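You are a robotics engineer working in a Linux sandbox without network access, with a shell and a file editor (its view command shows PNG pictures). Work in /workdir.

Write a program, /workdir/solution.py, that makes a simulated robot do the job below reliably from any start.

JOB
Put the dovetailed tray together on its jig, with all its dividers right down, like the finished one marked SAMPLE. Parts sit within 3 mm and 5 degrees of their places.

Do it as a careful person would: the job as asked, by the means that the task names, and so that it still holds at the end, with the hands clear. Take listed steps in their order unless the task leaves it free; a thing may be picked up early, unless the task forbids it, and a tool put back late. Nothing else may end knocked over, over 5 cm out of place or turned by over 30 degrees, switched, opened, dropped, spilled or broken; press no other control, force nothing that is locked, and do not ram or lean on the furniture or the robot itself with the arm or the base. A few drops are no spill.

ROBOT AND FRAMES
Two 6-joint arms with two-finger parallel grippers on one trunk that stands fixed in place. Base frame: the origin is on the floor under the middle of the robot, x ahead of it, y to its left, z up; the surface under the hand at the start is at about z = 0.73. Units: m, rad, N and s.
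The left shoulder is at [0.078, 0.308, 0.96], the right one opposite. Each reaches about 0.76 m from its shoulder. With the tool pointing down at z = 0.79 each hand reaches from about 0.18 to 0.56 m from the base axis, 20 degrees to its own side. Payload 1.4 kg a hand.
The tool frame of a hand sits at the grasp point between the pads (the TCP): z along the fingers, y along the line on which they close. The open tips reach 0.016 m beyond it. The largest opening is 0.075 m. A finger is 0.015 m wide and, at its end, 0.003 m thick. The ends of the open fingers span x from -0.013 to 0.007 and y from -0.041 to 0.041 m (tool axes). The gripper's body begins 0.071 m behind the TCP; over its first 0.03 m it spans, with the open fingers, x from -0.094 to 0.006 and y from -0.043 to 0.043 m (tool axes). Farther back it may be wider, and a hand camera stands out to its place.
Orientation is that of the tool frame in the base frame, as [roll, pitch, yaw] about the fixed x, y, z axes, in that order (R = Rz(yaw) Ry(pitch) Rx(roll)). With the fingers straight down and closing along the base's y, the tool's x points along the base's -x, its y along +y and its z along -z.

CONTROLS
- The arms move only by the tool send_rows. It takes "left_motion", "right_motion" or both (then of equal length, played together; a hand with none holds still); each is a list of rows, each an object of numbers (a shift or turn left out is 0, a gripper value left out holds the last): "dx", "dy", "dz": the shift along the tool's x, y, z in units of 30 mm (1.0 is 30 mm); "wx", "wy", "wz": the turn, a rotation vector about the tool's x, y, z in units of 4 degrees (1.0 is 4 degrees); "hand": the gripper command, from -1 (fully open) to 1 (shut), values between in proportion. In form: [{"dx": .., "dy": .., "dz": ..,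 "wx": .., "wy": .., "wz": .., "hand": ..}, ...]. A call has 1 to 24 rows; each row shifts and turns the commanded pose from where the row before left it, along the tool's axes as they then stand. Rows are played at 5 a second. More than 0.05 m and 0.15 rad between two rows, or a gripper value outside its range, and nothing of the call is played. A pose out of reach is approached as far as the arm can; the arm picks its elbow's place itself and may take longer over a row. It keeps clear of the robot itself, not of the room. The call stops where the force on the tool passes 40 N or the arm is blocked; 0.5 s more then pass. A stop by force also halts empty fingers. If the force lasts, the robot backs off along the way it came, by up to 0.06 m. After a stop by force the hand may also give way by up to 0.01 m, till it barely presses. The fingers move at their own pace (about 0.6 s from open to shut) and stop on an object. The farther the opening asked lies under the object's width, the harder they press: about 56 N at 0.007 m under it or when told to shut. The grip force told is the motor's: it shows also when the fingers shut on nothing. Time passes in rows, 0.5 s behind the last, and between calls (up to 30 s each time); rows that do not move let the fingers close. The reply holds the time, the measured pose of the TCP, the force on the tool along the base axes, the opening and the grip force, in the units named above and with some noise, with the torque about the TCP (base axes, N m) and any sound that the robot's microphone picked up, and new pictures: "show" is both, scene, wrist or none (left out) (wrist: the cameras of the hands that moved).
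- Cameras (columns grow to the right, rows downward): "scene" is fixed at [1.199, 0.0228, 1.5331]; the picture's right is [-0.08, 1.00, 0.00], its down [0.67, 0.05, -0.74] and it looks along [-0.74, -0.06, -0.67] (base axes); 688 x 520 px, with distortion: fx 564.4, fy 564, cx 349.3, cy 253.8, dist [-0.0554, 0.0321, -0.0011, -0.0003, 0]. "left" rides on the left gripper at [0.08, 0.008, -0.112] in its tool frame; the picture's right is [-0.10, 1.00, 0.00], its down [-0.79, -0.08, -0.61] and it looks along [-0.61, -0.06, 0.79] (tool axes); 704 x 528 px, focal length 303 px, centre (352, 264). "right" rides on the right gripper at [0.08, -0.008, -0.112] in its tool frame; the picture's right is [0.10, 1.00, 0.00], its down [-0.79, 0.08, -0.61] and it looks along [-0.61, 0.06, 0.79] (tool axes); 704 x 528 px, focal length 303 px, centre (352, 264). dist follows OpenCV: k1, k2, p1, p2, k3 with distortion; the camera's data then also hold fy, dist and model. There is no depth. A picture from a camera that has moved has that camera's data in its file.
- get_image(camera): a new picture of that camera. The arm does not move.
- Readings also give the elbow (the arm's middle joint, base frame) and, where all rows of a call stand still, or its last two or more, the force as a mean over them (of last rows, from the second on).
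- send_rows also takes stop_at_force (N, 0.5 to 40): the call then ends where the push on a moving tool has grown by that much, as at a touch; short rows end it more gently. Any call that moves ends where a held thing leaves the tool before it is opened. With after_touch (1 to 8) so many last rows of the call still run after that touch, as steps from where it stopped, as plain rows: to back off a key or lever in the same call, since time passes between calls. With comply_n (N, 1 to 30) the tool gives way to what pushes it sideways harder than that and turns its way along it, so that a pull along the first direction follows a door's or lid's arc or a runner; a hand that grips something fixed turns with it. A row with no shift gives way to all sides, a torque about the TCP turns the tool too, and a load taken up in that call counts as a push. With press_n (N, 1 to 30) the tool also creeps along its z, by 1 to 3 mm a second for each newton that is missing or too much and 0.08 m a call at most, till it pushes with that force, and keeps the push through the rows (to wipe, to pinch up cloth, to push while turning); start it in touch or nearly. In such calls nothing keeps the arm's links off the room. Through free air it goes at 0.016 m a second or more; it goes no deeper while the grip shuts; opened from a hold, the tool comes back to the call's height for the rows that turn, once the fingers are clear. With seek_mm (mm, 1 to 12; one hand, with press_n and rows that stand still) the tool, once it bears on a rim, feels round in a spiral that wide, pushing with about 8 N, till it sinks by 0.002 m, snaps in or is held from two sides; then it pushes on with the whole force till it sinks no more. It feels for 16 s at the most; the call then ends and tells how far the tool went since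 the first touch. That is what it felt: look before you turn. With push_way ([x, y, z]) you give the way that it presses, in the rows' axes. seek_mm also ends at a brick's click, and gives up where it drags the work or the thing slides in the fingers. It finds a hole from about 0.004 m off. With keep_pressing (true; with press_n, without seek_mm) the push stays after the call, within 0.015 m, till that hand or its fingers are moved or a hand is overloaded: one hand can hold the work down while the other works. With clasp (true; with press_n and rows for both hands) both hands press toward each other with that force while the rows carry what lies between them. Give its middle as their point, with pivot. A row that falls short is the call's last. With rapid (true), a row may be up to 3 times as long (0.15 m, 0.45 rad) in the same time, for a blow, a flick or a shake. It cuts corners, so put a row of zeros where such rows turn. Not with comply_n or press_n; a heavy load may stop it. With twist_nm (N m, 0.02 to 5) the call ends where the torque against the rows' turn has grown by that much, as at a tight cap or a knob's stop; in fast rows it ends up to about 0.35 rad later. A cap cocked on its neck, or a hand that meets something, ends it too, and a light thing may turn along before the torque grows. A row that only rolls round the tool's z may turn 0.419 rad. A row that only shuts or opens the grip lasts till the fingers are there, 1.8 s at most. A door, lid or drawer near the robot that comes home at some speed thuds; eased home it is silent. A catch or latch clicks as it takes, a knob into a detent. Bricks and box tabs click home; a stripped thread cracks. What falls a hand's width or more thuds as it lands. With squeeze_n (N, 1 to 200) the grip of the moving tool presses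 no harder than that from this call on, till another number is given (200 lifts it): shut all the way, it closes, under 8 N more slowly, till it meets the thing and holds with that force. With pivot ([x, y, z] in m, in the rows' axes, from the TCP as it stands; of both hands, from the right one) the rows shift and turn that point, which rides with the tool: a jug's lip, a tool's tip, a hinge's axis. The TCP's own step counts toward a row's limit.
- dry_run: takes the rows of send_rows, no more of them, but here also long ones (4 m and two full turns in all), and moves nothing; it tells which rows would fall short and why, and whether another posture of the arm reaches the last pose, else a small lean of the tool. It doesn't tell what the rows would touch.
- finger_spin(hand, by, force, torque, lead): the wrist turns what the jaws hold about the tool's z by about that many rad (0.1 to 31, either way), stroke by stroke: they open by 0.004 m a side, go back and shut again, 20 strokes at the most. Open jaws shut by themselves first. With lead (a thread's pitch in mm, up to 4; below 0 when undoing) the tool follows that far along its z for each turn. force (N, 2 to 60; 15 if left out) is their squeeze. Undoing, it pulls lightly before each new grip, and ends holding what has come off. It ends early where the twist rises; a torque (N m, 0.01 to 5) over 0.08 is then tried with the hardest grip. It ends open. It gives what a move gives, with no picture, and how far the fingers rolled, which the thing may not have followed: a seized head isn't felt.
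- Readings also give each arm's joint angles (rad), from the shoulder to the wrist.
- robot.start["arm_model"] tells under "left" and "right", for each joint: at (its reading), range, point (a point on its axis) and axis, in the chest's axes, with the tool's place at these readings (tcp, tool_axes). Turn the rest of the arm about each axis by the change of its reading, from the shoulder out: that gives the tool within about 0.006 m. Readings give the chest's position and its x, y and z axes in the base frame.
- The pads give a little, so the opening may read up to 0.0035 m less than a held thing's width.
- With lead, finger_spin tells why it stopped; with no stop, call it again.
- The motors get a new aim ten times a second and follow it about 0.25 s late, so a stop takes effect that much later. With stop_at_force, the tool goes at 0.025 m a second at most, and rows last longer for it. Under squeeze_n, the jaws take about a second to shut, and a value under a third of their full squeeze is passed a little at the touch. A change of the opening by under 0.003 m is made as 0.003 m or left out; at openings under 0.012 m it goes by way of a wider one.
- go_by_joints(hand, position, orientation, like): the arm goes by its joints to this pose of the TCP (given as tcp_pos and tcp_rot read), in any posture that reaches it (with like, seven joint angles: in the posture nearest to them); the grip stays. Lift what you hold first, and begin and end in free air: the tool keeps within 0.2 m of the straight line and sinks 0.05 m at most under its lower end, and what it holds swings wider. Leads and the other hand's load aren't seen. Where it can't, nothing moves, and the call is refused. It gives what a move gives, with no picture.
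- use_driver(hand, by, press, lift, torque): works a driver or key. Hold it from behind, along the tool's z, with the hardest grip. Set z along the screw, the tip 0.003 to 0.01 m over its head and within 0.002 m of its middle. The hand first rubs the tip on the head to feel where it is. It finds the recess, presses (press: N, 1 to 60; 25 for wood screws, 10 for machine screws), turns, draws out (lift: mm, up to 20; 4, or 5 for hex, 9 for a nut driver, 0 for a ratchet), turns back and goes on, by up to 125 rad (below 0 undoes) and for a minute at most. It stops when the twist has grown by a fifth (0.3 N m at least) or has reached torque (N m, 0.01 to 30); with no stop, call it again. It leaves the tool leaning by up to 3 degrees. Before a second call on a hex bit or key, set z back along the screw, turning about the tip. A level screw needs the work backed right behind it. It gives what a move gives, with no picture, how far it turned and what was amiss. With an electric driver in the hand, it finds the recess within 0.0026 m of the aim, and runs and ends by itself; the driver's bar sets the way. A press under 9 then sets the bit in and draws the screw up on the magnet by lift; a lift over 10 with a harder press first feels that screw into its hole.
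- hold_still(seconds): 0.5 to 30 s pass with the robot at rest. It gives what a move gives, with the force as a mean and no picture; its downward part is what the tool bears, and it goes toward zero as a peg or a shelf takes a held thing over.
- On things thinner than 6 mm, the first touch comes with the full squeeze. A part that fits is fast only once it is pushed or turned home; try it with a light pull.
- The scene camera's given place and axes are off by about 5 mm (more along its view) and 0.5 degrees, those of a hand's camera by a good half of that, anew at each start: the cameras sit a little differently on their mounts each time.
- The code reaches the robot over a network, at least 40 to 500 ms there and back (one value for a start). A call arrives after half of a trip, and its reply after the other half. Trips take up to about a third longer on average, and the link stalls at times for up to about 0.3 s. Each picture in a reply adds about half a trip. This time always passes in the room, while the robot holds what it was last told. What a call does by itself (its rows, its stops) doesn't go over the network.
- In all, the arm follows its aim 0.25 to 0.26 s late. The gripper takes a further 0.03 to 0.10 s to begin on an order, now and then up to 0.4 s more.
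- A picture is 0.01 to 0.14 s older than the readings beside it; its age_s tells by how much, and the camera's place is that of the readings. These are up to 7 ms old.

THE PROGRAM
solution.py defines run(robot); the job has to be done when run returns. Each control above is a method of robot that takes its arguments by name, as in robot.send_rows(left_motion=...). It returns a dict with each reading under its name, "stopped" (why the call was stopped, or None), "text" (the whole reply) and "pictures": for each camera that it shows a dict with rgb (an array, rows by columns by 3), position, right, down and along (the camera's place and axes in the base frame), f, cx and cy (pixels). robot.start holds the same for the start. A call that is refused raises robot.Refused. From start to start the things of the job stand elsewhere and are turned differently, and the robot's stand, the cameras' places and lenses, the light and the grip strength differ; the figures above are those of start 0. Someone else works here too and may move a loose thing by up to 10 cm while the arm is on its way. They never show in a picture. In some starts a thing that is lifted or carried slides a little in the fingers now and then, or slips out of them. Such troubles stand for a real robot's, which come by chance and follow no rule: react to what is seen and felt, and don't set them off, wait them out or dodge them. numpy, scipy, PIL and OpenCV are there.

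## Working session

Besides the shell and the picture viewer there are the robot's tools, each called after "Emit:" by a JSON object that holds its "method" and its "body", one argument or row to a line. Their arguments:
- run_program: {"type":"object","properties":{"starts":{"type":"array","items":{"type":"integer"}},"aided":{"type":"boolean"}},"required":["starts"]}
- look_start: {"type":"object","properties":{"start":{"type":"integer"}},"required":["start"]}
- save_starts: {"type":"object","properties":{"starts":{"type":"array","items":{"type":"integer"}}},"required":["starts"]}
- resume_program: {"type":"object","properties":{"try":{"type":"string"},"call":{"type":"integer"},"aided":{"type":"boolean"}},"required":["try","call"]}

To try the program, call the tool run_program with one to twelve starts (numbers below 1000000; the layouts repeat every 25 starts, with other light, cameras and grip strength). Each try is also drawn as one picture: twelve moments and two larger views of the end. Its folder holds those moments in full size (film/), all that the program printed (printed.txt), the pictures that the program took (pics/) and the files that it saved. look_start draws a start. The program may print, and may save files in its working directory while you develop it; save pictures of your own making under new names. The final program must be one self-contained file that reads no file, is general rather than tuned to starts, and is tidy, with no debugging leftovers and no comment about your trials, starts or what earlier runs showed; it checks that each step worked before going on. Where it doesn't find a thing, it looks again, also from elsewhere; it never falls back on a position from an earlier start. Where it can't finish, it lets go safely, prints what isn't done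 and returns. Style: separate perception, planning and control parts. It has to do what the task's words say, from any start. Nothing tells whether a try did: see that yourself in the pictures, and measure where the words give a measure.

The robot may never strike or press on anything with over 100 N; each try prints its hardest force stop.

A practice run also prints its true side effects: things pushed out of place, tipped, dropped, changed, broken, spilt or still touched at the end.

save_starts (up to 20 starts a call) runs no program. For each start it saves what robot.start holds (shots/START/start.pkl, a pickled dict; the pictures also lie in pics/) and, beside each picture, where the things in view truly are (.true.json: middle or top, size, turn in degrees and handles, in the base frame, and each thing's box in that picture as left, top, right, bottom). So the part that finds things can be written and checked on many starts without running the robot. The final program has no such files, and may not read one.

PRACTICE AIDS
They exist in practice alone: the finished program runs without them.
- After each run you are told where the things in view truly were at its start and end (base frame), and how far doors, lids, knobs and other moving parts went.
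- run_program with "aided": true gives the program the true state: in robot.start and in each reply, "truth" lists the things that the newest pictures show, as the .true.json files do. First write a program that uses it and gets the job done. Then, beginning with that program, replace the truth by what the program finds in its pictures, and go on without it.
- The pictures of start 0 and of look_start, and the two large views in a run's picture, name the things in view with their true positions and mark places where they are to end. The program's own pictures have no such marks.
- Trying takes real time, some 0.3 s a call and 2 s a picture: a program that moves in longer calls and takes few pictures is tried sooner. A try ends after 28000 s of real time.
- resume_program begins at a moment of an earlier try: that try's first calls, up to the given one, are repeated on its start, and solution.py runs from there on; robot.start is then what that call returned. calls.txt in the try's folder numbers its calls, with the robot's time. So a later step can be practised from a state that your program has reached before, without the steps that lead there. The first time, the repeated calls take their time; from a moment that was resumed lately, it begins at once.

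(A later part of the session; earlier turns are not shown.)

```bash
cd /workdir && wc -l src/*.py && cat src/a_geom.py src/b_model.py
```

```text
   111 src/a_geom.py
   221 src/b_model.py
   346 src/c_vision.py
   145 src/d_kinematics.py
   271 src/e_world.py
   277 src/f_plan.py
   213 src/g_arm.py
   186 src/h_pilot.py
   163 src/i_landing.py
   237 src/j_job.py
  2170 total
"""Assembles the dovetailed tray on its jig: sides, ends, long dividers, short dividers.

Perception fits models of the jig, the parts and the fingers to the edges in each picture.
Planning picks, for every part, the arms, grasps and set-downs that carry it to its seat.
Control steers the soft arms by what the hand cameras see and checks every step.
"""
import contextlib
import itertools
import math
from collections import namedtuple

import cv2
import numpy as np
from scipy.spatial import ConvexHull
from scipy.spatial.transform import Rotation
import sys; sys.path.insert(0, '/workdir/dev'); import devlog as dev  #DEV

MM = 0.001
DEG = math.pi / 180
HANDS = ("left", "right")


# ============================================================================
# Rigid transforms
# ============================================================================

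def turn(vector):
    """Rotation matrix of a rotation vector."""
    return cv2.Rodrigues(np.asarray(vector, float))[0]


def rotvec(rotation):
    return Rotation.from_matrix(rotation).as_rotvec()


def pose(position=(0, 0, 0), rotation=None):
    out = np.eye(4)
    out[:3, 3] = position
    if rotation is not None:
        out[:3, :3] = rotation
    return out


def shift(x=0.0, y=0.0, z=0.0):
    return pose((x, y, z))


def spin(x=0.0, y=0.0, z=0.0):
    return pose(rotation=turn((x, y, z)))


def inverse(t):
    return pose(-t[:3, :3].T @ t[:3, 3], t[:3, :3].T)


def apply(t, points):
    return np.asarray(points) @ t[:3, :3].T + t[:3, 3]


def nudge(step):
    """Pose of a six-vector: shift, then rotation vector."""
    return pose(step[:3], turn(step[3:]))


def offset(a, b):
    """Six-vector that leads from pose a to pose b, in the axes of a."""
    d = inverse(a) @ b
    return np.r_[d[:3, 3], rotvec(d[:3, :3])]


def blend(a, b, share):
    return a @ nudge(offset(a, b) * share)


def spread(mm, degrees):
    """Six-vector from lengths in mm and angles in degrees, each one number or three."""
    return np.r_[np.broadcast_to(mm, 3) * MM, np.broadcast_to(degrees, 3) * DEG]


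def heading(t):
    return math.atan2(t[1, 0], t[0, 0])


def wrapped(angle):
    return (angle + math.pi) % (2 * math.pi) - math.pi


def unit(vector):
    return vector / np.linalg.norm(vector)


class Frame:
    """A pose within a parent frame, with the solid that sits there, if any."""

    def __init__(self, local, parent=None, shape=None):
        self.local, self.parent, self.shape = local, parent, shape

    @property
    def world(self):
        return self.parent.world @ self.local if self.parent else self.local

    def put(self, world):
        self.local = inverse(self.parent.world) @ world if self.parent else world

    def attach(self, parent):
        world = self.world
        self.parent = parent
        self.put(world)

    def rides_on(self, other):
        return self is other or (self.parent is not None and self.parent.rides_on(other))
from a_geom import *


# ============================================================================
# Models of the jig, the parts and the gripper (drawn in mm)
# ============================================================================

TABLE, BOARD, PLY, OAK, WALNUT, BIRCH, METAL = range(7)
ALBEDO = np.array([[215, 180, 135], [85, 72, 70], [170, 140, 95], [195, 150, 95],
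                   [105, 72, 58], [200, 185, 145], [60, 62, 66]], float)
SAMPLE_STEP = 1.2 * MM
OVERLAP = 1.5 * MM  # solids that seem to overlap by more can't both be where they seem


def distinct(rows):
    """Indices of the rows that are not repeats."""
    return np.unique(np.round(rows, 5) + 0.0, axis=0, return_index=True)[1]


class Shape:
    """A solid made of convex pieces, with points sampled along its true edges."""

    def __init__(self, pieces, material, traced=True):
        self.material, self.traced = material, traced
        planes, points, tangents, ranks = [], [], [], []
        pieces = [np.array(piece, float) * MM for piece in pieces]
        for piece in pieces:
            hull = ConvexHull(piece)
            faces = hull.equations
            planes.append(faces[distinct(faces)])
            for face, neighbours in enumerate(hull.neighbors):
                for corner, other in enumerate(neighbours):
                    a, b = piece[np.delete(hull.simplices[face], corner)]
                    count = int(np.linalg.norm(b - a) / SAMPLE_STEP)
                    if other > face and faces[face, :3] @ faces[other, :3] < 0.99 and count > 1:
                        points.append(a + np.outer((np.arange(count) + 0.5) / count, b - a))
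                        tangents.append(np.tile(unit(b - a), (count, 1)))
                        ranks.append(np.arange(count) - count // 2)
        most = max(map(len, planes))
        self.planes = np.array([np.vstack([p] + [p[:1]] * (most - len(p))) for p in planes], np.float32)
        self.corners = np.vstack(pieces)
        self.low, self.high = self.corners.min(0), self.corners.max(0)
        points, tangents, ranks = map(np.concatenate, (points, tangents, ranks))
        keep = np.sort(distinct(points))
        keep = keep[self._creased(points[keep], tangents[keep])]
        self.points, self.tangents, self.ranks = points[keep], tangents[keep], ranks[keep]
        self.probes = np.vstack([self.points[self.ranks % 4 == 0]] + [piece.mean(0) for piece in pieces])

    def _creased(self, points, tangents):
        """Tells edges of the whole solid from mere seams between its pieces."""
        a = np.cross(tangents, (0.31, 0.57, 0.76))
        a /= np.linalg.norm(a, axis=1)[:, None]
        b = np.cross(tangents, a)
        inside = sum(self.distance(points + 0.05 * MM * (a * math.cos(t) + b * math.sin(t))) < 0
                     for t in np.arange(24) * math.pi / 12)
        return (inside != 12) & (inside != 24)

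    def distance(self, points):
        """Lower bound of each point's distance from the solid; below zero inside."""
        heights = points.astype(np.float32) @ self.planes[..., :3].reshape(-1, 3).T + self.planes[..., 3].ravel()
        return heights.reshape(len(points), *self.planes.shape[:2]).max(2).min(1)

    def gap(self, points, enough):
        near = points[((points > self.low - enough) & (points < self.high + enough)).all(1)]
        return min(enough, self.distance(near).min()) if len(near) else enough

    def cast(self, origin, rays):
        """Indices of the rays that may hit, with depth and normal of their first hit."""
        with np.errstate(all="ignore"):
            a, b = (self.low - origin) / rays, (self.high - origin) / rays
            far = np.maximum(a, b).min(1)
            index = np.flatnonzero((np.minimum(a, b).max(1) <= far) & (far > 0))
            normals = self.planes[..., :3]
            slope = (rays[index].astype(np.float32) @ normals.reshape(-1, 3).T).reshape(-1, *normals.shape[:2])
            crossing = -(normals @ origin.astype(np.float32) + self.planes[..., 3]) / slope
            entries = np.where(slope < 0, crossing, -np.inf)
            depth = entries.max(2)
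            depth[(depth > np.where(slope >= 0, crossing, np.inf).min(2)) | (depth <= 0)] = np.inf
        piece, row = depth.argmin(1), np.arange(len(index))
        return index, depth[row, piece], normals[piece, entries[row, piece].argmax(1)]


def box(x0, x1, y0, y1, z0, z1):
    return list(itertools.product((x0, x1), (y0, y1), (z0, z1)))


def prism(outline, z0, z1):
    return [(x, y, z) for x, y in outline for z in (z0, z1)]


def mirrored(pieces):
    return pieces + [[(-x, y, z) for x, y, z in piece] for piece in pieces]


def side_shape():
    half = [box(23.4, 56.6, 3, 7, 0, 48), box(63.4, 80, 3, 7, 0, 48), box(55, 85, -4, 4, -8, 0),
            prism([(80, -0.3), (80, 7), (100.05, 7), (97.95, -0.3)], 0, 48),
            prism([(120, -0.3), (120, 7), (107.95, 7), (110.05, -0.3)], 0, 48)]
    middle = [box(-120, 120, -7, -0.3, 0, 48), box(-80, 80, -0.3, 3, 0, 48), box(-16.6, 16.6, 3, 7, 0, 48)]
    return Shape(mirrored(half) + middle, OAK)


def end_shape():
    tail = (prism([(63.6, -3.4), (63.6, 3.4), (71, 5.45), (71, -5.45)], 4.4, 43.6)
            + prism([(63.6, -2.2), (63.6, 2.2), (69.5, 4.2), (69.5, -4.2)], 0, 48))
    middle = [box(-63.6, 63.6, -7, 3, 0, 48), box(-18.1, 18.1, 3, 7, 0, 48)]
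    return Shape(mirrored([box(24.9, 63.6, 3, 7, 0, 48), tail]) + middle, WALNUT)


def divider_shape(length, slots, web):
    def octagon(x0, x1, z0, z1, cut):
        return [(x0 + cut, z0), (x1 - cut, z0), (x1, z0 + cut), (x1, z1 - cut),
                (x1 - cut, z1), (x0 + cut, z1), (x0, z1 - cut), (x0, z0 + cut)]

    def tooth(x0, x1):
        return ([(x, y, z) for x, z in octagon(x0, x1, 0, 40, 1.6) for y in (-2.5, 2.5)]
                + [(x, y, z) for x, z in octagon(x0 + 0.5, x1 - 0.5, 0.5, 39.5, 1.35) for y in (-3, 3)])

    cuts = [-length / 2] + [slot + wall for slot in slots for wall in (-3.4, 3.4)] + [length / 2]
    teeth = [tooth(a, b) for a, b in zip(cuts[::2], cuts[1::2])]
    return Shape(teeth + [box(6 - length / 2, length / 2 - 6, -3, 3, *web)], BIRCH)


def bottom_shape():
    half = [box(75.4, 84, -126, 126, 0, 12), box(66.6, 75.4, -126, -85.4, 0, 12),
            box(66.6, 75.4, -54.6, 54.6, 0, 12), box(66.6, 75.4, 85.4, 126, 0, 12)]
    return Shape(mirrored(half) + [box(-66.6, 66.6, -126, 126, 0, 12)], OAK)


def corner_blocks_shape():
    return Shape(mirrored([piece for s in (-1, 1) for piece in (
        box(84.8, 96.4, s * 100.7, s * 138.4, 0, 8), box(58.7, 84.8, s * 126.8, s * 138.4, 0, 8))]), BIRCH)


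def rack_shape(rails, y0, y1, slots):
    cuts = [y0] + [y + s * (width + 1.3) / 2 for y, width in slots for s in (-1, 1)] + [y1]
    pieces = [box(x - 6.9, x + 6.9, y0, y1, 0, 10) for x in rails]
    pieces += [box(x - 6.9, x + 6.9, a, b, 10, 23.8) for x in rails for a, b in zip(cuts[::2], cuts[1::2])]
    return Shape(pieces, BIRCH)


# A finger in sections along the tool's z: z, near x, far x, inner y and outer y from the pad's plane.
FINGER = [(16, 0.4, -4, 1.6, 2), (10, 6.3, -4.6, 0.1, 2.8), (0, 5.9, -14.8, 0.1, 4.7), (-20, 7.3, -32, 1.1, 7.7),
          (-40, 6.3, -48, 2, 17.3), (-56, 6.8, -60, 2.9, 23.3), (-66, 3.3, -70, 1.4, 25.5)]


def finger_shape(sign):
    rings = [[(x, sign * y, z) for x in (near, far) for y in (inner, outer)] for z, near, far, inner, outer in FINGER]
    return Shape([a + b for a, b in zip(rings, rings[1:])], METAL)


FINGER_SHAPES = [finger_shape(1), finger_shape(-1)]
CARRIAGE_SHAPES = [Shape([box(-75, 7, -s * 36, s * 28, -82, -62)], METAL, traced=False) for s in (1, -1)]
PALM_SHAPE = Shape([box(-96, 9, -46, 46, -104, -69), box(-80, 4, -38, 38, -200, -104)], METAL, traced=False)
CAMERA_SHAPE = Shape([box(0, 102, -28, 28, -135, -92)], METAL, traced=False)

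# A part's frame: x along it, y through it toward its grooves, z up from its foot.
# It enters its seat at x = -reach and x = reach, and then sinks by `sink`.
Kind = namedtuple("Kind", "name shape length thickness height reach sink weight reversible")
SIDE = Kind("side", side_shape(), *np.array([240, 14, 48, 80, 8]) * MM, 1.1, False)
END = Kind("end", end_shape(), *np.array([142, 14, 48, 68, 48]) * MM, 0.55, False)
LONG = Kind("long divider", divider_shape(201, (-60, -20, 20, 60), (1, 19.5)),
            *np.array([201, 6, 40, 98, 48]) * MM, 0.3, True)
SHORT = Kind("short divider", divider_shape(135, (-21.5, 21.5), (20.5, 39)),
             *np.array([135, 6, 40, 65, 48]) * MM, 0.2, True)

# The jig's frame: on the board's top, under the middle of the tray's bottom, y along the board.
BOARD_HEIGHT = 20 * MM
FLOOR = 12 * MM
RACK_DEPTH = 13.8 * MM
BOTTOM_SHAPE = bottom_shape()
JIG_SHAPES = [
    Shape([box(-102, 162, -390, 390, -20, 0)], BOARD),
    corner_blocks_shape(),
    rack_shape((5, 55), 185, 355, [(200, 6), (244, 6), (290, 14), (340, 14)]),
    rack_shape((-37, 37), -376, -153, [(-361, 14), (-316, 14), (-276, 6), (-240, 6), (-204, 6), (-168, 6)])]


def spot(x, y, z, degrees):
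    return shift(x * MM, y * MM, z * MM) @ spin(z=degrees * DEG)


SLOTS = ([(SIDE, spot(30, y, 10, 0)) for y in (290, 340)] + [(END, spot(0, y, 10, 180)) for y in (-316, -361)]
         + [(LONG, spot(30, y, 10, 0)) for y in (200, 244)]
         + [(SHORT, spot(0, y, 10, 0)) for y in (-168, -204, -240, -276)])

# A seat's hosts are the seats of the parts that hold its two ends; a side is held by the bottom.
Seat = namedtuple("Seat", "name kind spot hosts")
SEATS = [
    Seat("far side", SIDE, spot(71, 0, 12, 90), ()),
    Seat("near side", SIDE, spot(-71, 0, 12, -90), ()),
    Seat("right end", END, spot(0, -104, 12, 0), ("near side", "far side")),
    Seat("left end", END, spot(0, 104, 12, 180), ("far side", "near side")),
    Seat("far long divider", LONG, spot(21.5, 0, 12, 90), ("right end", "left end")),
    Seat("near long divider", LONG, spot(-21.5, 0, 12, 90), ("right end", "left end")),
] + [Seat(f"short divider {i + 1}", SHORT, spot(0, y, 12, 0), ("near side", "far side"))
     for i, y in enumerate((60, 20, -20, -60))]


def gripper_solids(tool, opening):
    """The solids of a hand, each as (shape, pose)."""
    fingers = [(shape, tool @ shift(y=sign * opening / 2)) for shape, sign in zip(FINGER_SHAPES, (1, -1))]
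    return fingers + [(PALM_SHAPE, tool), (CAMERA_SHAPE, tool)]


def clearance(solids, obstacles, enough=8 * MM):
    """Least gap between solids and the shapes of some frames; below zero where they overlap."""
    gap = enough
    for obstacle in obstacles:
        back = inverse(obstacle.world)
        for shape, place in solids:
            relative = back @ place
            gap = obstacle.shape.gap(apply(relative, shape.probes), gap)
            gap = shape.gap(apply(inverse(relative), obstacle.shape.probes), gap)
            if gap < -OVERLAP:
                return gap
    return gap


def lowest(solids):
    return min(apply(place, shape.corners)[:, 2].min() for shape, place in solids)
```

```bash
cd /workdir && cat src/c_vision.py
```

```text
from b_model import *


# ============================================================================
# Perception: fitting the models to the edges in a picture
# ============================================================================

PLAIN_CONTRAST = 90  # from here on, shade doesn't change which side of an edge is the brighter


class Outline:
    """Points on the edges that a picture should show."""

    def __init__(self, bodies, owner, points, tangents, contrast, clean):
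        self.bodies, self.owner, self.points, self.tangents = bodies, owner, points, tangents
        self.contrast, self.clean = contrast, clean

    def of(self, bodies):
        return np.isin(self.owner, [i for i, body in enumerate(self.bodies) if body in bodies])

    def riding_on(self, frame):
        return np.array([body.rides_on(frame) for body in self.bodies])[self.owner]


class View:
    """One picture, with the frame of the camera that took it.

    Edges are sampled every `spacing` pixels, on the bodies named in `subjects` or else on all.
    The bodies in `foreground` show in this picture alone.
    """

    def __init__(self, picture, camera, spacing=5.0, subjects=None, foreground=()):
        self.camera, self.spacing, self.subjects, self.foreground = camera, spacing, subjects, list(foreground)
        self.focal = np.array([picture["f"], picture.get("fy", picture["f"])])
        self.centre = np.array([picture["cx"], picture["cy"]]) - 0.5
        self.rgb = np.asarray(picture["rgb"])
        if np.any(picture.get("dist", 0)):
            matrix = np.array([[self.focal[0], 0, self.centre[0]], [0, self.focal[1], self.centre[1]], [0, 0, 1]])
            self.rgb = cv2.undistort(self.rgb, matrix, np.asarray(picture["dist"], float))
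        self.image = cv2.GaussianBlur(self.rgb.astype(np.float32), (0, 0), 0.6)
        self.size = np.array(self.rgb.shape[1::-1])
        self._maps = {}

    def project(self, points):
        return points[..., :2] / points[..., 2:] * self.focal + self.centre

    def rays(self, pixels):
        return np.column_stack([(pixels - self.centre) / self.focal, np.ones(len(pixels))])

    def cast(self, bodies, pixels):
        """Depth, normal and index of the body seen at each pixel (-1 for none)."""
        rays, camera = self.rays(pixels), self.camera.world
        depth, normal, owner = np.full(len(rays), np.inf), np.zeros((len(rays), 3)), np.full(len(rays), -1)
        for i, body in enumerate(bodies):
            world = body.world
            seen_from = inverse(world) @ camera
            index, far, facing = body.shape.cast(seen_from[:3, 3], rays @ seen_from[:3, :3].T)
            nearer = far < depth[index]
            index = index[nearer]
            depth[index], normal[index], owner[index] = far[nearer], facing[nearer] @ world[:3, :3].T, i
        return depth, normal, owner

    def locate(self, bodies, owner, points, tangents):
        """Camera coordinates, pixels and image normals of edge points, and the pixels that a metre of edge takes."""
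        to_camera = inverse(self.camera.world)
        poses = np.array([to_camera @ body.world for body in bodies])[owner]
        place = np.einsum("nij,nj->ni", poses[:, :3, :3], points) + poses[:, :3, 3]
        place[:, 2] = np.maximum(place[:, 2], 1e-4)
        pixels = self.project(place)
        along = self.project(place + 1e-5 * np.einsum("nij,nj->ni", poses[:, :3, :3], tangents)) - pixels
        stretch = np.linalg.norm(along, axis=1) + 1e-12
        return place, pixels, along[:, ::-1] * (-1, 1) / stretch[:, None], stretch / 1e-5

    def outline(self, bodies, only=None):
        """The visible edges of the bodies, or of some of them."""
        bodies = bodies + self.foreground
        only = only or self.subjects or bodies
        traced = [(i, body.shape) for i, body in enumerate(bodies) if body.shape.traced and body in only]
        owner = np.concatenate([np.full(len(shape.points), i) for i, shape in traced])
        points, tangents, ranks = (np.concatenate([getattr(shape, name) for _, shape in traced])
                                   for name in ("points", "tangents", "ranks"))
        place, pixels, normal, stretch = self.locate(bodies, owner, points, tangents)
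        every = np.clip(np.round(self.spacing / (stretch * SAMPLE_STEP)), 1, 40).astype(int)
        keep = np.flatnonzero((place[:, 2] > 0.03) & (ranks % every == 0) & (stretch * place[:, 2] > 0.1 * self.focal[0])
                              & ((pixels > 5) & (pixels < self.size - 6)).all(1))
        keep = keep[self.cast(bodies, pixels[keep])[0] > place[keep, 2] - 0.5 * MM]
        across = np.array([-2.5, -0.3, 0.3, 2.5])[:, None, None] * normal[keep]
        depth, facing, seen = self.cast(bodies, (pixels[keep] + across).reshape(-1, 2))
        depth, facing, seen = np.minimum(depth, 9).reshape(4, -1), facing.reshape(4, -1, 3), seen.reshape(4, -1)
        material = np.array([body.shape.material for body in bodies] + [TABLE])[seen]
        upward = np.where(seen < 0, 1, facing[..., 2])
        material[(material == BOARD) & (upward < 0.5)] = PLY
        colour = ALBEDO[material] * (0.62 + 0.38 * np.clip(upward, 0, 1))[..., None]

        def alike(a, b):
            return (seen[a] == seen[b]) & (((facing[a] - facing[b]) ** 2).sum(1) < 0.1)

        edge = (~alike(1, 2) | (np.abs(depth[1] - depth[2]) > 4 * MM)) & (seen[1:3] == owner[keep]).any(0)
        edge &= (material[1:3] != METAL).any(0)
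        edge &= np.array([body.shape.traced for body in bodies] + [True])[seen].all(0)
        edge &= (material[1:3] != METAL).all(0) | (np.array([b.shape.material for b in bodies])[owner[keep]] == METAL)
        clean = alike(0, 1) & alike(2, 3)
        keep = keep[edge]
        return Outline(bodies, owner[keep], points[keep], tangents[keep], (colour[2] - colour[1])[edge], clean[edge])

    def match(self, pixels, normal, contrast, reach):
        """Offset along each normal to the picture's best-fitting edge, and that edge's strength."""
        steps = np.arange(-reach - 1.5, reach + 1.51, 0.5)
        line = pixels[:, None] + steps[None, :, None] * normal[:, None]
        along = normal[:, None, ::-1] * (1, -1)
        profile = sum(cv2.remap(self.image, (line + k * along).astype(np.float32), None, cv2.INTER_CUBIC,
                                borderMode=cv2.BORDER_REPLICATE) for k in (-1.5, 0, 1.5)) / 3
        slope, steps = profile[:, 2:] - profile[:, :-2], steps[2:-2]
        size = np.linalg.norm(contrast, axis=1)[:, None]
        signed = (slope * (contrast / (size + 1e-9))[:, None]).sum(2)
        score = np.where(size > PLAIN_CONTRAST, signed, np.linalg.norm(slope, axis=2))
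        before, here, after = score[:, :-2], score[:, 1:-1], score[:, 2:]
        peak = (here > before) & (here >= after) & (here > 5)
        merit = np.where(peak, np.sqrt(np.abs(here)) * np.exp(-0.5 * (steps / (0.7 * reach)) ** 2), 0)
        best = np.arange(len(pixels)), merit.argmax(1)
        found = merit[best] > 0
        fine = 0.25 * (before[best] - after[best]) / np.minimum(before[best] - 2 * here[best] + after[best], -1e-6)
        return np.where(found, steps[best[1]] + fine, 0), np.where(found, here[best], 0)

    def edge_maps(self, blur):
        """For 12 directions, how near each pixel is to an edge brightening that way; then 6 for either way."""
        if 0 not in self._maps:
            smooth = np.log(cv2.GaussianBlur(self.image, (0, 0), 0.9) + 15)
            gx, gy = (cv2.Sobel(smooth, cv2.CV_32F, *order) / 8 for order in ((1, 0), (0, 1)))
            channel = (gx ** 2 + gy ** 2).argmax(2)[..., None]
            gx, gy = (np.take_along_axis(g, channel, 2)[..., 0] for g in (gx, gy))
            size = np.hypot(gx, gy) + 1e-6
            strength = np.clip(size / 0.035 - 0.3, 0, 1)
            maps = [np.clip((gx * math.cos(a) + gy * math.sin(a)) / size, 0, 1) ** 8 * strength
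                    for a in np.arange(12) * math.pi / 6]
            self._maps[0] = [m.astype(np.float32) for m in maps + [maps[i] + maps[i + 6] for i in range(6)]]
        if blur not in self._maps:
            self._maps[blur] = widened(self._maps[0], blur)
        return self._maps[blur]


def widened(maps, blur):
    square = np.ones((int(blur) | 1,) * 2, np.uint8)
    return np.array([cv2.GaussianBlur(cv2.dilate(m, square), (0, 0), 0.6 * blur) for m in maps])


def camera_pose(picture):
    axes = np.column_stack([picture["right"], picture["down"], picture["along"]])
    return pose(picture["position"], Rotation.from_matrix(axes).as_matrix())


def measure(view, outline, reach):
    place, pixels, normal, _ = view.locate(outline.bodies, outline.owner, outline.points, outline.tangents)
    if not len(place):
        return place, normal, np.zeros(0), np.zeros(0)
    return (place, normal) + view.match(pixels, normal, outline.contrast, reach)


def sensitivity(view, outline, place, normal, frames):
    """How many pixels each edge point moves along its normal as the frames shift and turn."""
    scaled = normal * view.focal / place[:, 2:]
    gradient = np.column_stack([scaled, -(scaled * place[:, :2]).sum(1) / place[:, 2]])
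    columns = []
    for frame in frames:
        seen = inverse(view.camera.world) @ frame.world
        sign = outline.riding_on(frame).astype(float) - view.camera.rides_on(frame)
        pull = gradient @ seen[:3, :3] * sign[:, None]
        columns += [pull, np.cross((place - seen[:3, 3]) @ seen[:3, :3], pull)]
    return np.hstack(columns)


def fit(views, bodies, beliefs, reaches=(5, 3, 2, 2), only=None):
    """Moves the frames in `beliefs`, a dict of frame: (expected local pose, spread), onto the pictures' edges."""
    frames = list(beliefs)
    stiffness = np.concatenate([beliefs[frame][1] for frame in frames]) ** -2.0
    outlines, moved = None, math.inf
    for reach in reaches:
        if moved > 1.0:
            outlines, moved = [view.outline(bodies, only) for view in views], 0.0
        rows = []
        for view, outline in zip(views, outlines):
            place, normal, miss, strength = measure(view, outline, reach)
            trust = np.minimum(strength / 25, 1) * np.where(outline.clean, 1, 0.3)
            rows.append((sensitivity(view, outline, place, normal, frames), miss, trust))
        jacobian, miss, trust = map(np.concatenate, zip(*rows))
        expected = np.concatenate([offset(frame.local, beliefs[frame][0]) for frame in frames])
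        step = np.zeros(len(expected))
        for _ in range(6):
            weighted = jacobian.T * (trust / (1 + ((miss - jacobian @ step) * 5 / reach) ** 2))
            step = np.linalg.solve(weighted @ jacobian + np.diag(stiffness), weighted @ miss + stiffness * expected)
        for frame, change in zip(frames, step.reshape(-1, 6)):
            frame.local = frame.local @ nudge(change)
        moved += np.percentile(np.abs(jacobian @ step), 95) if len(miss) else 0
    return Evidence(views, [view.outline(bodies, only) for view in views] if moved > 1.0 else outlines)


class Evidence:
    """How well pictures bear out the edges that the models predict."""

    def __init__(self, views, outlines):
        self.outlines, found, weight = outlines, [], []
        for view, outline in zip(views, outlines):
            _, _, miss, strength = measure(view, outline, 2)
            found.append((strength > 0) & (np.abs(miss) < 0.9))
            weight.append(np.clip(np.linalg.norm(outline.contrast, axis=1) / 60, 0.25, 1) * np.where(outline.clean, 1, 0.4))
        self.found, self.weight = np.concatenate(found), np.concatenate(weight)

    def _weights(self, bodies):
        return self.weight * np.concatenate([outline.of(bodies) for outline in self.outlines])

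    def amount(self, *bodies):
        return self._weights(bodies).sum()

    def support(self, *bodies):
        """The share of the bodies' edges that was found."""
        return self._weights(bodies) @ self.found / (self.amount(*bodies) + 2)

    def merit(self, *bodies):
        """How many more of the bodies' edges were found than chance would give."""
        return self._weights(bodies) @ (self.found - 0.3)


def search(view, outline, pivot, span, blurs=(7, 5, 3, 2), tries=3000, keep=1):
    """Shifts and turns of the outline about a pivot, within a span, that lay it best onto the picture's edges.

    They are returned as transforms in the base frame, the best first.
    """
    rng = np.random.default_rng(0)
    place, _, normal, _ = view.locate(outline.bodies, outline.owner, outline.points, outline.tangents)
    size = np.linalg.norm(outline.contrast, axis=1)
    chosen = np.argsort(-rng.random(len(size)) * np.minimum(size + 20, 80) * (outline.clean + 0.5))[:250]
    if len(chosen) < 8:
        return [np.eye(4)]
    normal = normal[chosen] * np.where(outline.contrast[chosen].sum(1) < 0, -1, 1)[:, None]
    direction = np.round(np.arctan2(normal[:, 1], normal[:, 0]) * 6 / math.pi).astype(int)
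    layer = np.where(size[chosen] > PLAIN_CONTRAST, direction % 12, 12 + direction % 6)
    seen = inverse(view.camera.world) @ pivot
    local = apply(inverse(seen), place[chosen])

    def project(steps):
        turns = seen[:3, :3] @ Rotation.from_rotvec(steps[:, 3:]).as_matrix()
        points = local @ turns.transpose(0, 2, 1) + apply(seen, steps[:, :3])[:, None]
        points[..., 2] = np.maximum(points[..., 2], 0.01)
        return view.project(points)

    def score(steps, blur):
        pixels = np.clip(project(steps), 0, view.size - 1).round().astype(int)
        return view.edge_maps(blur)[layer, pixels[..., 1], pixels[..., 0]].mean(1)

    base = project(np.zeros((1, 6)))
    pixels_per_unit = np.median(np.linalg.norm(project(np.eye(6) * 1e-4) - base, axis=2), axis=1) / 1e-4 + 1e-6
    steps = np.vstack([np.zeros(6), rng.uniform(-1, 1, (tries, 6)) * span])
    scores = np.concatenate([score(chunk, blurs[0]) for chunk in np.array_split(steps, tries // 2000 + 1)])
    steps = steps[np.argsort(-scores)[:40]]
    for blur in np.repeat(blurs, 2):
        jitter = rng.normal(size=(len(steps), 30, 6)) * np.minimum(span / 3, 0.5 * blur / pixels_per_unit)
        jitter[:, 0] = 0
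        trials = np.clip(steps[:, None] + jitter, -1.2 * span, 1.2 * span)
        scores = score(trials.reshape(-1, 6), blur).reshape(len(steps), -1)
        steps = trials[np.arange(len(steps)), scores.argmax(1)][np.argsort(-scores.max(1))]
        steps = steps[:max(12, len(steps) * 3 // 4)]
    pixels, kept = project(steps), [0]
    for i in range(1, len(steps)):
        if all(np.median(np.linalg.norm(pixels[i] - pixels[j], axis=1)) > 5 for j in kept):
            kept.append(i)
    return [pivot @ nudge(steps[i]) @ inverse(pivot) for i in kept[:keep]]


class Clues:
    """The edges in a picture that the known bodies don't account for, as a sign of where a lost plank lies."""

    COARSE = 4  # pixels to a cell of the depth map

    def __init__(self, view, bodies, near):
        self.view, self.to_camera = view, inverse(view.camera.world).astype(np.float32)
        self.scale = view.focal[0] / np.linalg.norm(apply(self.to_camera, near))
        cells = np.mgrid[:view.size[1]:self.COARSE, :view.size[0]:self.COARSE][::-1] + self.COARSE / 2
        known = view.outline(bodies)
        self.depth = view.cast(known.bodies, cells.reshape(2, -1).T)[0].reshape(cells.shape[1:])
        _, pixels, normal, _ = view.locate(known.bodies, known.owner, known.points, known.tangents)
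        self.maps = np.array(view.edge_maps(0)[12:])
        stroke = normal[:, ::-1] * (1, -1) * view.spacing * 0.6
        for layer, image in enumerate(self.maps):
            alike = np.abs(normal @ (math.cos(layer * math.pi / 6), math.sin(layer * math.pi / 6))) > 0.75
            lines = np.stack([pixels - stroke, pixels + stroke], 1)[alike].round().astype(np.int32)
            cv2.polylines(image, lines, False, 0, 4)
        self._merits = {}

    def merits(self, blur):
        """For 6 directions, how much nearer than by chance each pixel is to a stray edge; `blur` is a length."""
        if blur not in self._merits:
            maps = widened(self.maps, max(1.5, blur * self.scale))
            chance = np.array([cv2.blur(m, (int(60 * MM * self.scale),) * 2) for m in maps])
            self._merits[blur] = maps - 0.5 * chance - 0.1
        return self._merits[blur]

    def score(self, centres, rotations, half, blur):
        """How well the visible edges of boxes with these half sizes fall on stray edges."""
        turns = self.to_camera[:3, :3] @ rotations
        centres = apply(self.to_camera, centres)
        eye = -np.einsum("nji,nj->ni", turns, centres)
        width, height = self.view.size
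        focal, centre, total = self.view.focal.astype(np.float32), self.view.centre.astype(np.float32), 0
        for (along, across, count), face, edge in itertools.product(((0, 2, 7), (2, 0, 2)), (-1, 1), (-1, 1)):
            middle = centres + turns[..., 1] * (face * half[1]) + turns[..., across] * (edge * half[across])
            shares = np.linspace(-1, 1, 2 * count + 1, dtype=np.float32)[1::2]
            x, y, z = (middle[:, i] + np.outer(shares * half[along], turns[:, i, along]) for i in range(3))
            z = np.maximum(z, 0.01)
            u, v = x / z * focal[0] + centre[0], y / z * focal[1] + centre[1]
            layer = np.round(np.arctan2(u[0] - u[-1], v[-1] - v[0]) * (6 / math.pi)).astype(int) % 6
            seen = (u > 0) & (u < width - 1) & (v > 0) & (v < height - 1)
            seen &= (face * eye[:, 1] > half[1]) | (edge * eye[:, across] > half[across])
            u, v = ((w * seen + 0.5).astype(int) for w in (u, v))
            seen &= z < self.depth[v // self.COARSE, u // self.COARSE] + blur + 2 * MM
            total = total + (self.merits(blur)[layer, v, u] * seen).sum(0)
        return total


def search_plank(clues, last, half, floor, keep=16):
    """Poses of a box's middle, near its last one and above a floor, that best account for stray edges."""
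    rng, half = np.random.default_rng(0), half.astype(np.float32)

    def score(steps, blur):
        rotations = Rotation.from_euler("xyz", steps[:, 3:]).as_matrix().astype(np.float32)
        total = sum(clue.score(steps[:, :3].astype(np.float32), rotations, half, blur) for clue in clues)
        total -= 3 * np.log1p(((steps[:, :2] - last[:2, 3]) ** 2).sum(1) / 0.08 ** 2)
        return np.where(steps[:, 2] - np.abs(rotations[:, 2]) @ half > floor - blur, total, -np.inf)

    def best(steps, scores, count, apart):
        order = np.argsort(-scores)[:20 * count]
        cells = np.round(steps[order] / (apart * np.r_[1, 1, 1, 1 / half[2], 1 / half[0], 1 / half[0]]))
        return steps[order[np.sort(np.unique(cells, axis=0, return_index=True)[1])[:count]]]

    steps = rng.standard_t(4, (1000000, 6)) * spread((35, 35, 0), (0, 9, 14))
    steps += np.r_[last[:2, 3], floor, 0, 0, heading(last)]
    steps[:, 2:4] += rng.random((len(steps), 2)) * (125 * MM, math.pi)
    steps = best(steps, np.concatenate([score(chunk, 8 * MM) for chunk in np.array_split(steps, 100)]), 3000, 8 * MM)
    for blur, count in zip(np.repeat((6, 4, 2.5, 1.5), 3) * MM, np.geomspace(2000, keep, 12).round().astype(int)):
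        jitter = rng.normal(size=(len(steps), 24, 6)) * 0.6 * blur * np.r_[2, 2, 1, 1 / half[2], 1 / half[0], 1 / half[0]]
        jitter *= rng.random(jitter.shape) < 0.6
        jitter[:, 0] = 0
        trials = steps[:, None] + jitter
        scores = score(trials.reshape(-1, 6), blur).reshape(len(steps), -1)
        steps = best(trials[np.arange(len(steps)), scores.argmax(1)], scores.max(1), count, 12 * MM)
    dev.say("    plank scores", score(steps, blur).round(1))  #DEV
    return [pose(step[:3], Rotation.from_euler("xyz", step[3:]).as_matrix()) for step in steps]
```

```bash
cd /workdir && cat src/e_world.py
```

```text
from d_kinematics import *


# ============================================================================
# Perception: what is where
# ============================================================================

TABLE_HEIGHT = 0.73
TRAVEL_HEIGHT = 82 * MM  # over the board, for the lowest point of a hand or its load
GOOD, FAIR, POOR = 0.7, 0.5, 0.4  # shares of the predicted edges that a picture bears out

# How closely a part keeps to where it is expected ...
IN_RACK = spread((2, 0.5, 0.2), (2, 0.3, 0.5))
IN_SEAT = spread((0.3, 0.3, 0.1), (0.5, 0.1, 0.15))
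IN_HAND = spread((0.6, 0.4, 0.6), (0.6, 0.4, 0.3))
STANDING = spread((4, 4, 0.3), (1, 0.2, 3))
UNSURE = spread((5, 5, 5), (5, 3, 4))
# ... and how far off it is looked for when it isn't there.
SLID = spread((15, 0.4, 15), (0.5, 15, 0.3))
STUCK = spread((0.3, 0.3, 44), (1, 8, 0.2))
TIPPED = spread((0.3, 0.3, 8), (15, 3, 0.2))
STRAYED = spread((10, 10, 20), (15, 8, 6))
MOVED = spread((36, 36, 0.3), (1, 0.2, 35))  # one of nine fields round its last place


class Part(Frame):
    """A loose part, expected at `rest` within `play`."""

    def __init__(self, kind, local, parent):
        super().__init__(local, parent, kind.shape)
        self.kind, self.seat = kind, None
        self.rest, self.play = local, IN_RACK

    def expect(self, parent, play, rest=None):
        self.attach(parent)
        self.rest, self.play = self.local if rest is None else rest, play


class Hand:
    """The camera of a hand, and the tool and its solids as that camera sees them."""

    def __init__(self, start, name):
        self.camera = Frame(camera_pose(start["pictures"][name]))
        self.tool = Frame(inverse(self.camera.local) @ read_tool(start, name), self.camera)
        self.nominal = self.tool.local
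        self.fingers = [Frame(np.eye(4), self.tool, shape) for shape in FINGER_SHAPES]
        carriages = [Frame(np.eye(4), finger, shape) for finger, shape in zip(self.fingers, CARRIAGE_SHAPES)]
        self.solids = self.fingers + carriages + [Frame(np.eye(4), self.tool, PALM_SHAPE)]
        self.held = None
        self.sightings = 0

    def move(self, tool, opening):
        self.camera.local = tool @ inverse(self.tool.local)
        for finger, sign in zip(self.fingers, (1, -1)):
            finger.local = shift(y=sign * opening / 2)


def between_pads(local):
    """The pose nearest to a held part's that lies flat between the pads."""
    along = unit(local[:3, 0] * (1, 0, 1))
    through = np.array([0.0, math.copysign(1, local[1, 1]), 0.0])
    return pose(local[:3, 3] * (1, 0, 1), np.column_stack([along, through, np.cross(along, through)]))


def upright(place, height=None):
    """The upright pose nearest to one, at its own or at another height."""
    return shift(*place[:2, 3], place[2, 3] if height is None else height) @ spin(z=heading(place))


class World:
    """The jig, its parts and the two hands, kept up to date from pictures."""

    def __init__(self, start):
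        self.jig = Frame(shift(0.5, 0, TABLE_HEIGHT + BOARD_HEIGHT))
        self.bottom = Frame(np.eye(4), self.jig, BOTTOM_SHAPE)
        self.fixtures = [Frame(np.eye(4), self.jig, shape) for shape in JIG_SHAPES] + [self.bottom]
        self.parts = [Part(kind, slot, self.jig) for kind, slot in SLOTS]
        self.hands = {name: Hand(start, name) for name in HANDS}
        self.scene_camera = Frame(camera_pose(start["pictures"]["scene"]))
        self.overseen = False  # whether the scene camera has found the jig

    def resting(self, but=None):
        return self.fixtures + [part for part in self.parts if part.rides_on(self.jig) and part is not but]

    def bodies(self):
        return self.fixtures + self.parts + [solid for hand in self.hands.values() for solid in hand.solids]

    def ceiling(self):
        """The height above which a hand and its load clear everything on the table."""
        tops = [apply(part.world, part.shape.corners)[:, 2].max() - self.jig.world[2, 3] if part.parent else 0.11
                for part in self.parts if part.rides_on(self.jig) or not part.parent]
        return self.jig.world[2, 3] + max(TRAVEL_HEIGHT, max(tops) + 14 * MM)

    def seated(self, name):
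        return next((part for part in self.parts if part.seat and part.seat.name == name), None)

    def vacant(self):
        return [seat for seat in SEATS if not self.seated(seat.name)]

    def pinned(self, part):
        """Whether parts of a later kind already hold a part in its seat."""
        later = SEATS[[seat.kind for seat in SEATS].index(part.kind):]
        return bool(part.seat) and any(self.seated(seat.name) for seat in later if seat.kind is not part.kind)

    def in_seat_frame(self, part, seat):
        return inverse(self.bottom.world @ seat.spot) @ part.world

    def stands_in(self, part, seat):
        """Whether a part of the right kind is at least half way down in a seat, the right way round."""
        place = self.in_seat_frame(part, seat)
        near = (np.abs(place[:3, 3]) < (5 * MM, 5 * MM, seat.kind.sink / 2)).all()
        return part.kind is seat.kind and near and (place[0, 0] > 0 or part.kind.reversible)

    def seat_pose(self, seat):
        """Where a seat is, given how the parts that form it stand."""
        if not seat.hosts:
            return self.bottom.world @ seat.spot
        mouths = []
        for name, sign in zip(seat.hosts, (-1, 1)):
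            host = self.seated(name)
            mouth = apply(seat.spot, (sign * seat.kind.length / 2, 0, seat.kind.sink))
            mouths.append(apply(host.local @ inverse(host.seat.spot), mouth))
        middle, along = (mouths[0] + mouths[1]) / 2, mouths[1] - mouths[0]
        return self.bottom.world @ shift(middle[0], middle[1], FLOOR) @ spin(z=math.atan2(along[1], along[0]))

    def find_jig(self, picture, camera, camera_spread):
        """Searches a picture for the jig; True if it is found."""
        view, guess, given = View(picture, camera), self.jig.local, camera.local
        things, bodies = self.resting(), self.bodies()
        span = spread((150, 200, 15), (0, 0, 20)) + camera_spread
        best = (FAIR, guess, given)
        for move in search(view, view.outline(bodies, things), guess, span, tries=30000, keep=4):
            level = upright(move @ guess, TABLE_HEIGHT + BOARD_HEIGHT)
            self.jig.local, camera.local = level, level @ inverse(move @ guess) @ given
            beliefs = {self.jig: (level, spread((50, 50, 1), (0.05, 0.05, 10))), camera: (given, camera_spread)}
            support = fit([view], bodies, beliefs, (8, 6, 4, 3, 2, 2), things).support(*things)
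            if support > best[0]:
                best = (support, self.jig.local, camera.local)
        dev.say(f"  find jig {best[0]:.2f}", best[1][:3, 3].round(4), round(heading(best[1]), 4))  #DEV
        _, self.jig.local, camera.local = best
        return best[0] > FAIR

    def oversee(self, picture):
        """Finds the jig in a picture of the scene camera, if it shows it."""
        self.overseen = self.find_jig(picture, self.scene_camera, spread(5, 0.5))
        return self.overseen

    def learn_mount(self, name, picture):
        """Finds from the fingers' outline how the camera sits on its hand; False if they don't stand out."""
        hand = self.hands[name]
        view = View(picture, hand.camera)
        beliefs = {hand.tool: (hand.nominal, spread(3, 0.3))}
        evidence = fit([view], self.bodies(), beliefs, (14, 12, 10, 8, 6, 4, 3, 2, 2), only=hand.fingers)
        dev.seen(name, [view], evidence, "mount")  #DEV
        if evidence.support(*hand.fingers) < GOOD:
            hand.tool.local = hand.nominal
        return hand.tool.local is not hand.nominal

    def _locate_hand(self, view, hand):
        """Fits a hand's camera to the jig and what rests on it; False if the picture doesn't show them."""
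        bodies, resting, expected = self.bodies(), self.resting(), hand.camera.local

        def fit_from(guess, reaches):
            hand.camera.local = guess
            evidence = fit([view], bodies, {hand.camera: (expected, spread(10, 3))}, reaches, resting)
            return evidence.support(*resting) * evidence.amount(*resting) ** 0.2, evidence, hand.camera.local

        fits = [fit_from(expected, (8, 5, 3))]
        if fits[0][1].support(*resting) < GOOD or hand.sightings < 2:
            hand.camera.local = expected
            wrist = hand.tool.world @ shift(-0.04, 0, -0.2)
            span = spread(12, 8) if hand.sightings < 2 else spread(8, 3)
            fits += [fit_from(inverse(move) @ expected, (7, 5, 3, 2))
                     for move in search(view, view.outline(bodies, resting), wrist, span, tries=8000, keep=3)]
        _, evidence, found = max(fits, key=lambda candidate: candidate[0])
        seen = evidence.support(*resting) > POOR and evidence.amount(*resting) > 25
        hand.camera.local = found if seen else expected
        hand.sightings += seen
        if not seen: dev.seen("", [view], evidence, "lost")  #DEV
        return seen

    def _sightings(self, views, part, place, pivot, span, **effort):
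        """Local poses within a span of a place at which one of the pictures seems to show a part."""
        part.put(place)
        return [inverse(part.parent.world) @ move @ place for view in views
                for move in search(view, view.outline(self.bodies(), [part]), pivot, span, **effort)]

    def _weigh(self, views, part, guess, belief, reaches=(5, 3, 2)):
        """Fits a part from a guess; returns the merit and the support of the result, and the local pose."""
        part.local = guess
        evidence = fit(views, self.bodies(), {part: belief}, reaches, [part])
        return evidence.merit(part), evidence.support(part), part.local

    def _review(self, views, part, span, lead):
        """Keeps a part where it is expected, unless the pictures show it elsewhere by a clear lead."""
        held, play = not part.rides_on(self.jig), np.minimum(span, UNSURE)
        last = part.local if held else part.rest @ nudge(np.clip(offset(part.rest, part.local), -span, span))
        expected, guesses = last if held else part.rest, [last]
        merit, support, kept = self._weigh(views, part, expected, (part.rest, part.play), (4, 3, 2))
        if support < GOOD:
            place = part.parent.world @ expected
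            guesses += self._sightings(views, part, place, part.parent.world if held else place, span, keep=2)
        best = max((self._weigh(views, part, guess, (between_pads(guess) if held else guess, play))
                    for guess in guesses), key=lambda candidate: candidate[0])
        dev.say(f"    review {merit:.1f}/{support:.2f} other {best[0]:.1f}/{best[1]:.2f} {dev.vec(offset(kept, best[2]))}")  #DEV
        part.local = kept
        if best[0] > merit + lead * (abs(merit) + 30) and best[1] > POOR:
            dev.say("  !! moved", dev.vec(offset(part.rest, best[2])))  #DEV
            part.local = best[2]
            part.expect(part.parent, *((IN_HAND, between_pads(part.local)) if held else (play,)))

    def keepsake(self, name, picture):
        """A view from where a hand's camera stands now, to be used after the hand has moved on."""
        hand = self.hands[name]
        solids = [Frame(solid.world, None, solid.shape) for solid in hand.solids]
        return View(picture, Frame(hand.camera.world), foreground=solids)

    def seek(self, part, views):
        """Looks in several views for a lost part, however it lies near its last place; True if it is found."""
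        kind, others = part.kind, self.resting(but=part)
        middle, kept = shift(z=kind.height / 2), part.world
        clues = [Clues(view, others, np.r_[kept[:2, 3], TABLE_HEIGHT + 0.05]) for view in views]

        def weigh(place, reaches):
            part.put(place)
            evidence = fit(views, others + [part], {part: (part.local, spread(8, 12))}, reaches, [part])
            solid = [(part.shape, part.world)]
            gap = min(clearance(solid, others), lowest(solid) - TABLE_HEIGHT)
            doubt = 6 * max(0.0, abs(gap) / MM - 1.5)  # it neither floats nor lies inside something
            return evidence.merit(part) - doubt, evidence.support(part), part.world

        def best(candidates, count):
            return sorted(candidates, key=lambda candidate: -candidate[0])[:count]

        half = np.array([kind.length, kind.thickness, kind.height]) / 2
        found = [weigh(place @ inverse(middle), (6, 4)) for place in search_plank(clues, kept, half, TABLE_HEIGHT)]
        dev.say("    first", [f"{m:.0f}/{s:.2f}" for m, s, _ in best(found, 16)])  #DEV
        flips = [middle @ spin(*axis) @ inverse(middle) for axis in np.eye(4)[:, :3] * math.pi]
        found = [weigh(place @ flip, (5, 3, 2)) for _, _, place in best(found, 4) for flip in flips]
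        dev.say("    flips", [f"{m:.0f}/{s:.2f}" for m, s, _ in found])  #DEV
        merit, support, place = weigh(best(found, 1)[0][2], (4, 3, 2, 2))
        dev.say(f"    seek {merit:.1f}/{support:.2f}", dev.vec(offset(kept, place)))  #DEV
        if kind is END and place[2, 2] < 0:
            place = place @ flips[1]
        part.put(place if merit > 15 and support > FAIR else kept)
        part.expect(self.bottom, UNSURE)
        return merit > 15 and support > FAIR

    def track(self, name, picture, overview=None, doubted=None, span=STRAYED):
        """Updates a hand's true pose and the parts in view; None if the picture doesn't show the jig.

        An overview from the scene camera adds a second sight of the held part, or of a doubted one,
        which is looked for within a span.
        """
        hand = self.hands[name]
        views, expected = [View(picture, hand.camera)], hand.camera.local
        if not self._locate_hand(views[0], hand):
            return None
        part = doubted or hand.held
        if overview and self.overseen:
            views.append(View(overview, self.scene_camera, 3.0, [part]))
        if doubted:
            self._review(views, part, span, 0.08)
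        elif overview:
            self._review(views, part, SLID, 0.15)
        beliefs = {part: (part.rest, part.play) for part in self.parts if part.rides_on(self.jig) or part is hand.held}
        beliefs[self.bottom] = (np.eye(4), spread((0.5, 0.5, 0.05), (0.03, 0.03, 0.2)))
        beliefs[hand.camera] = (expected, spread(10, 3))
        evidence = fit(views, self.bodies(), beliefs, (3, 2, 2))
        dev.seen(name, views, evidence, "")  #DEV
        return evidence
```

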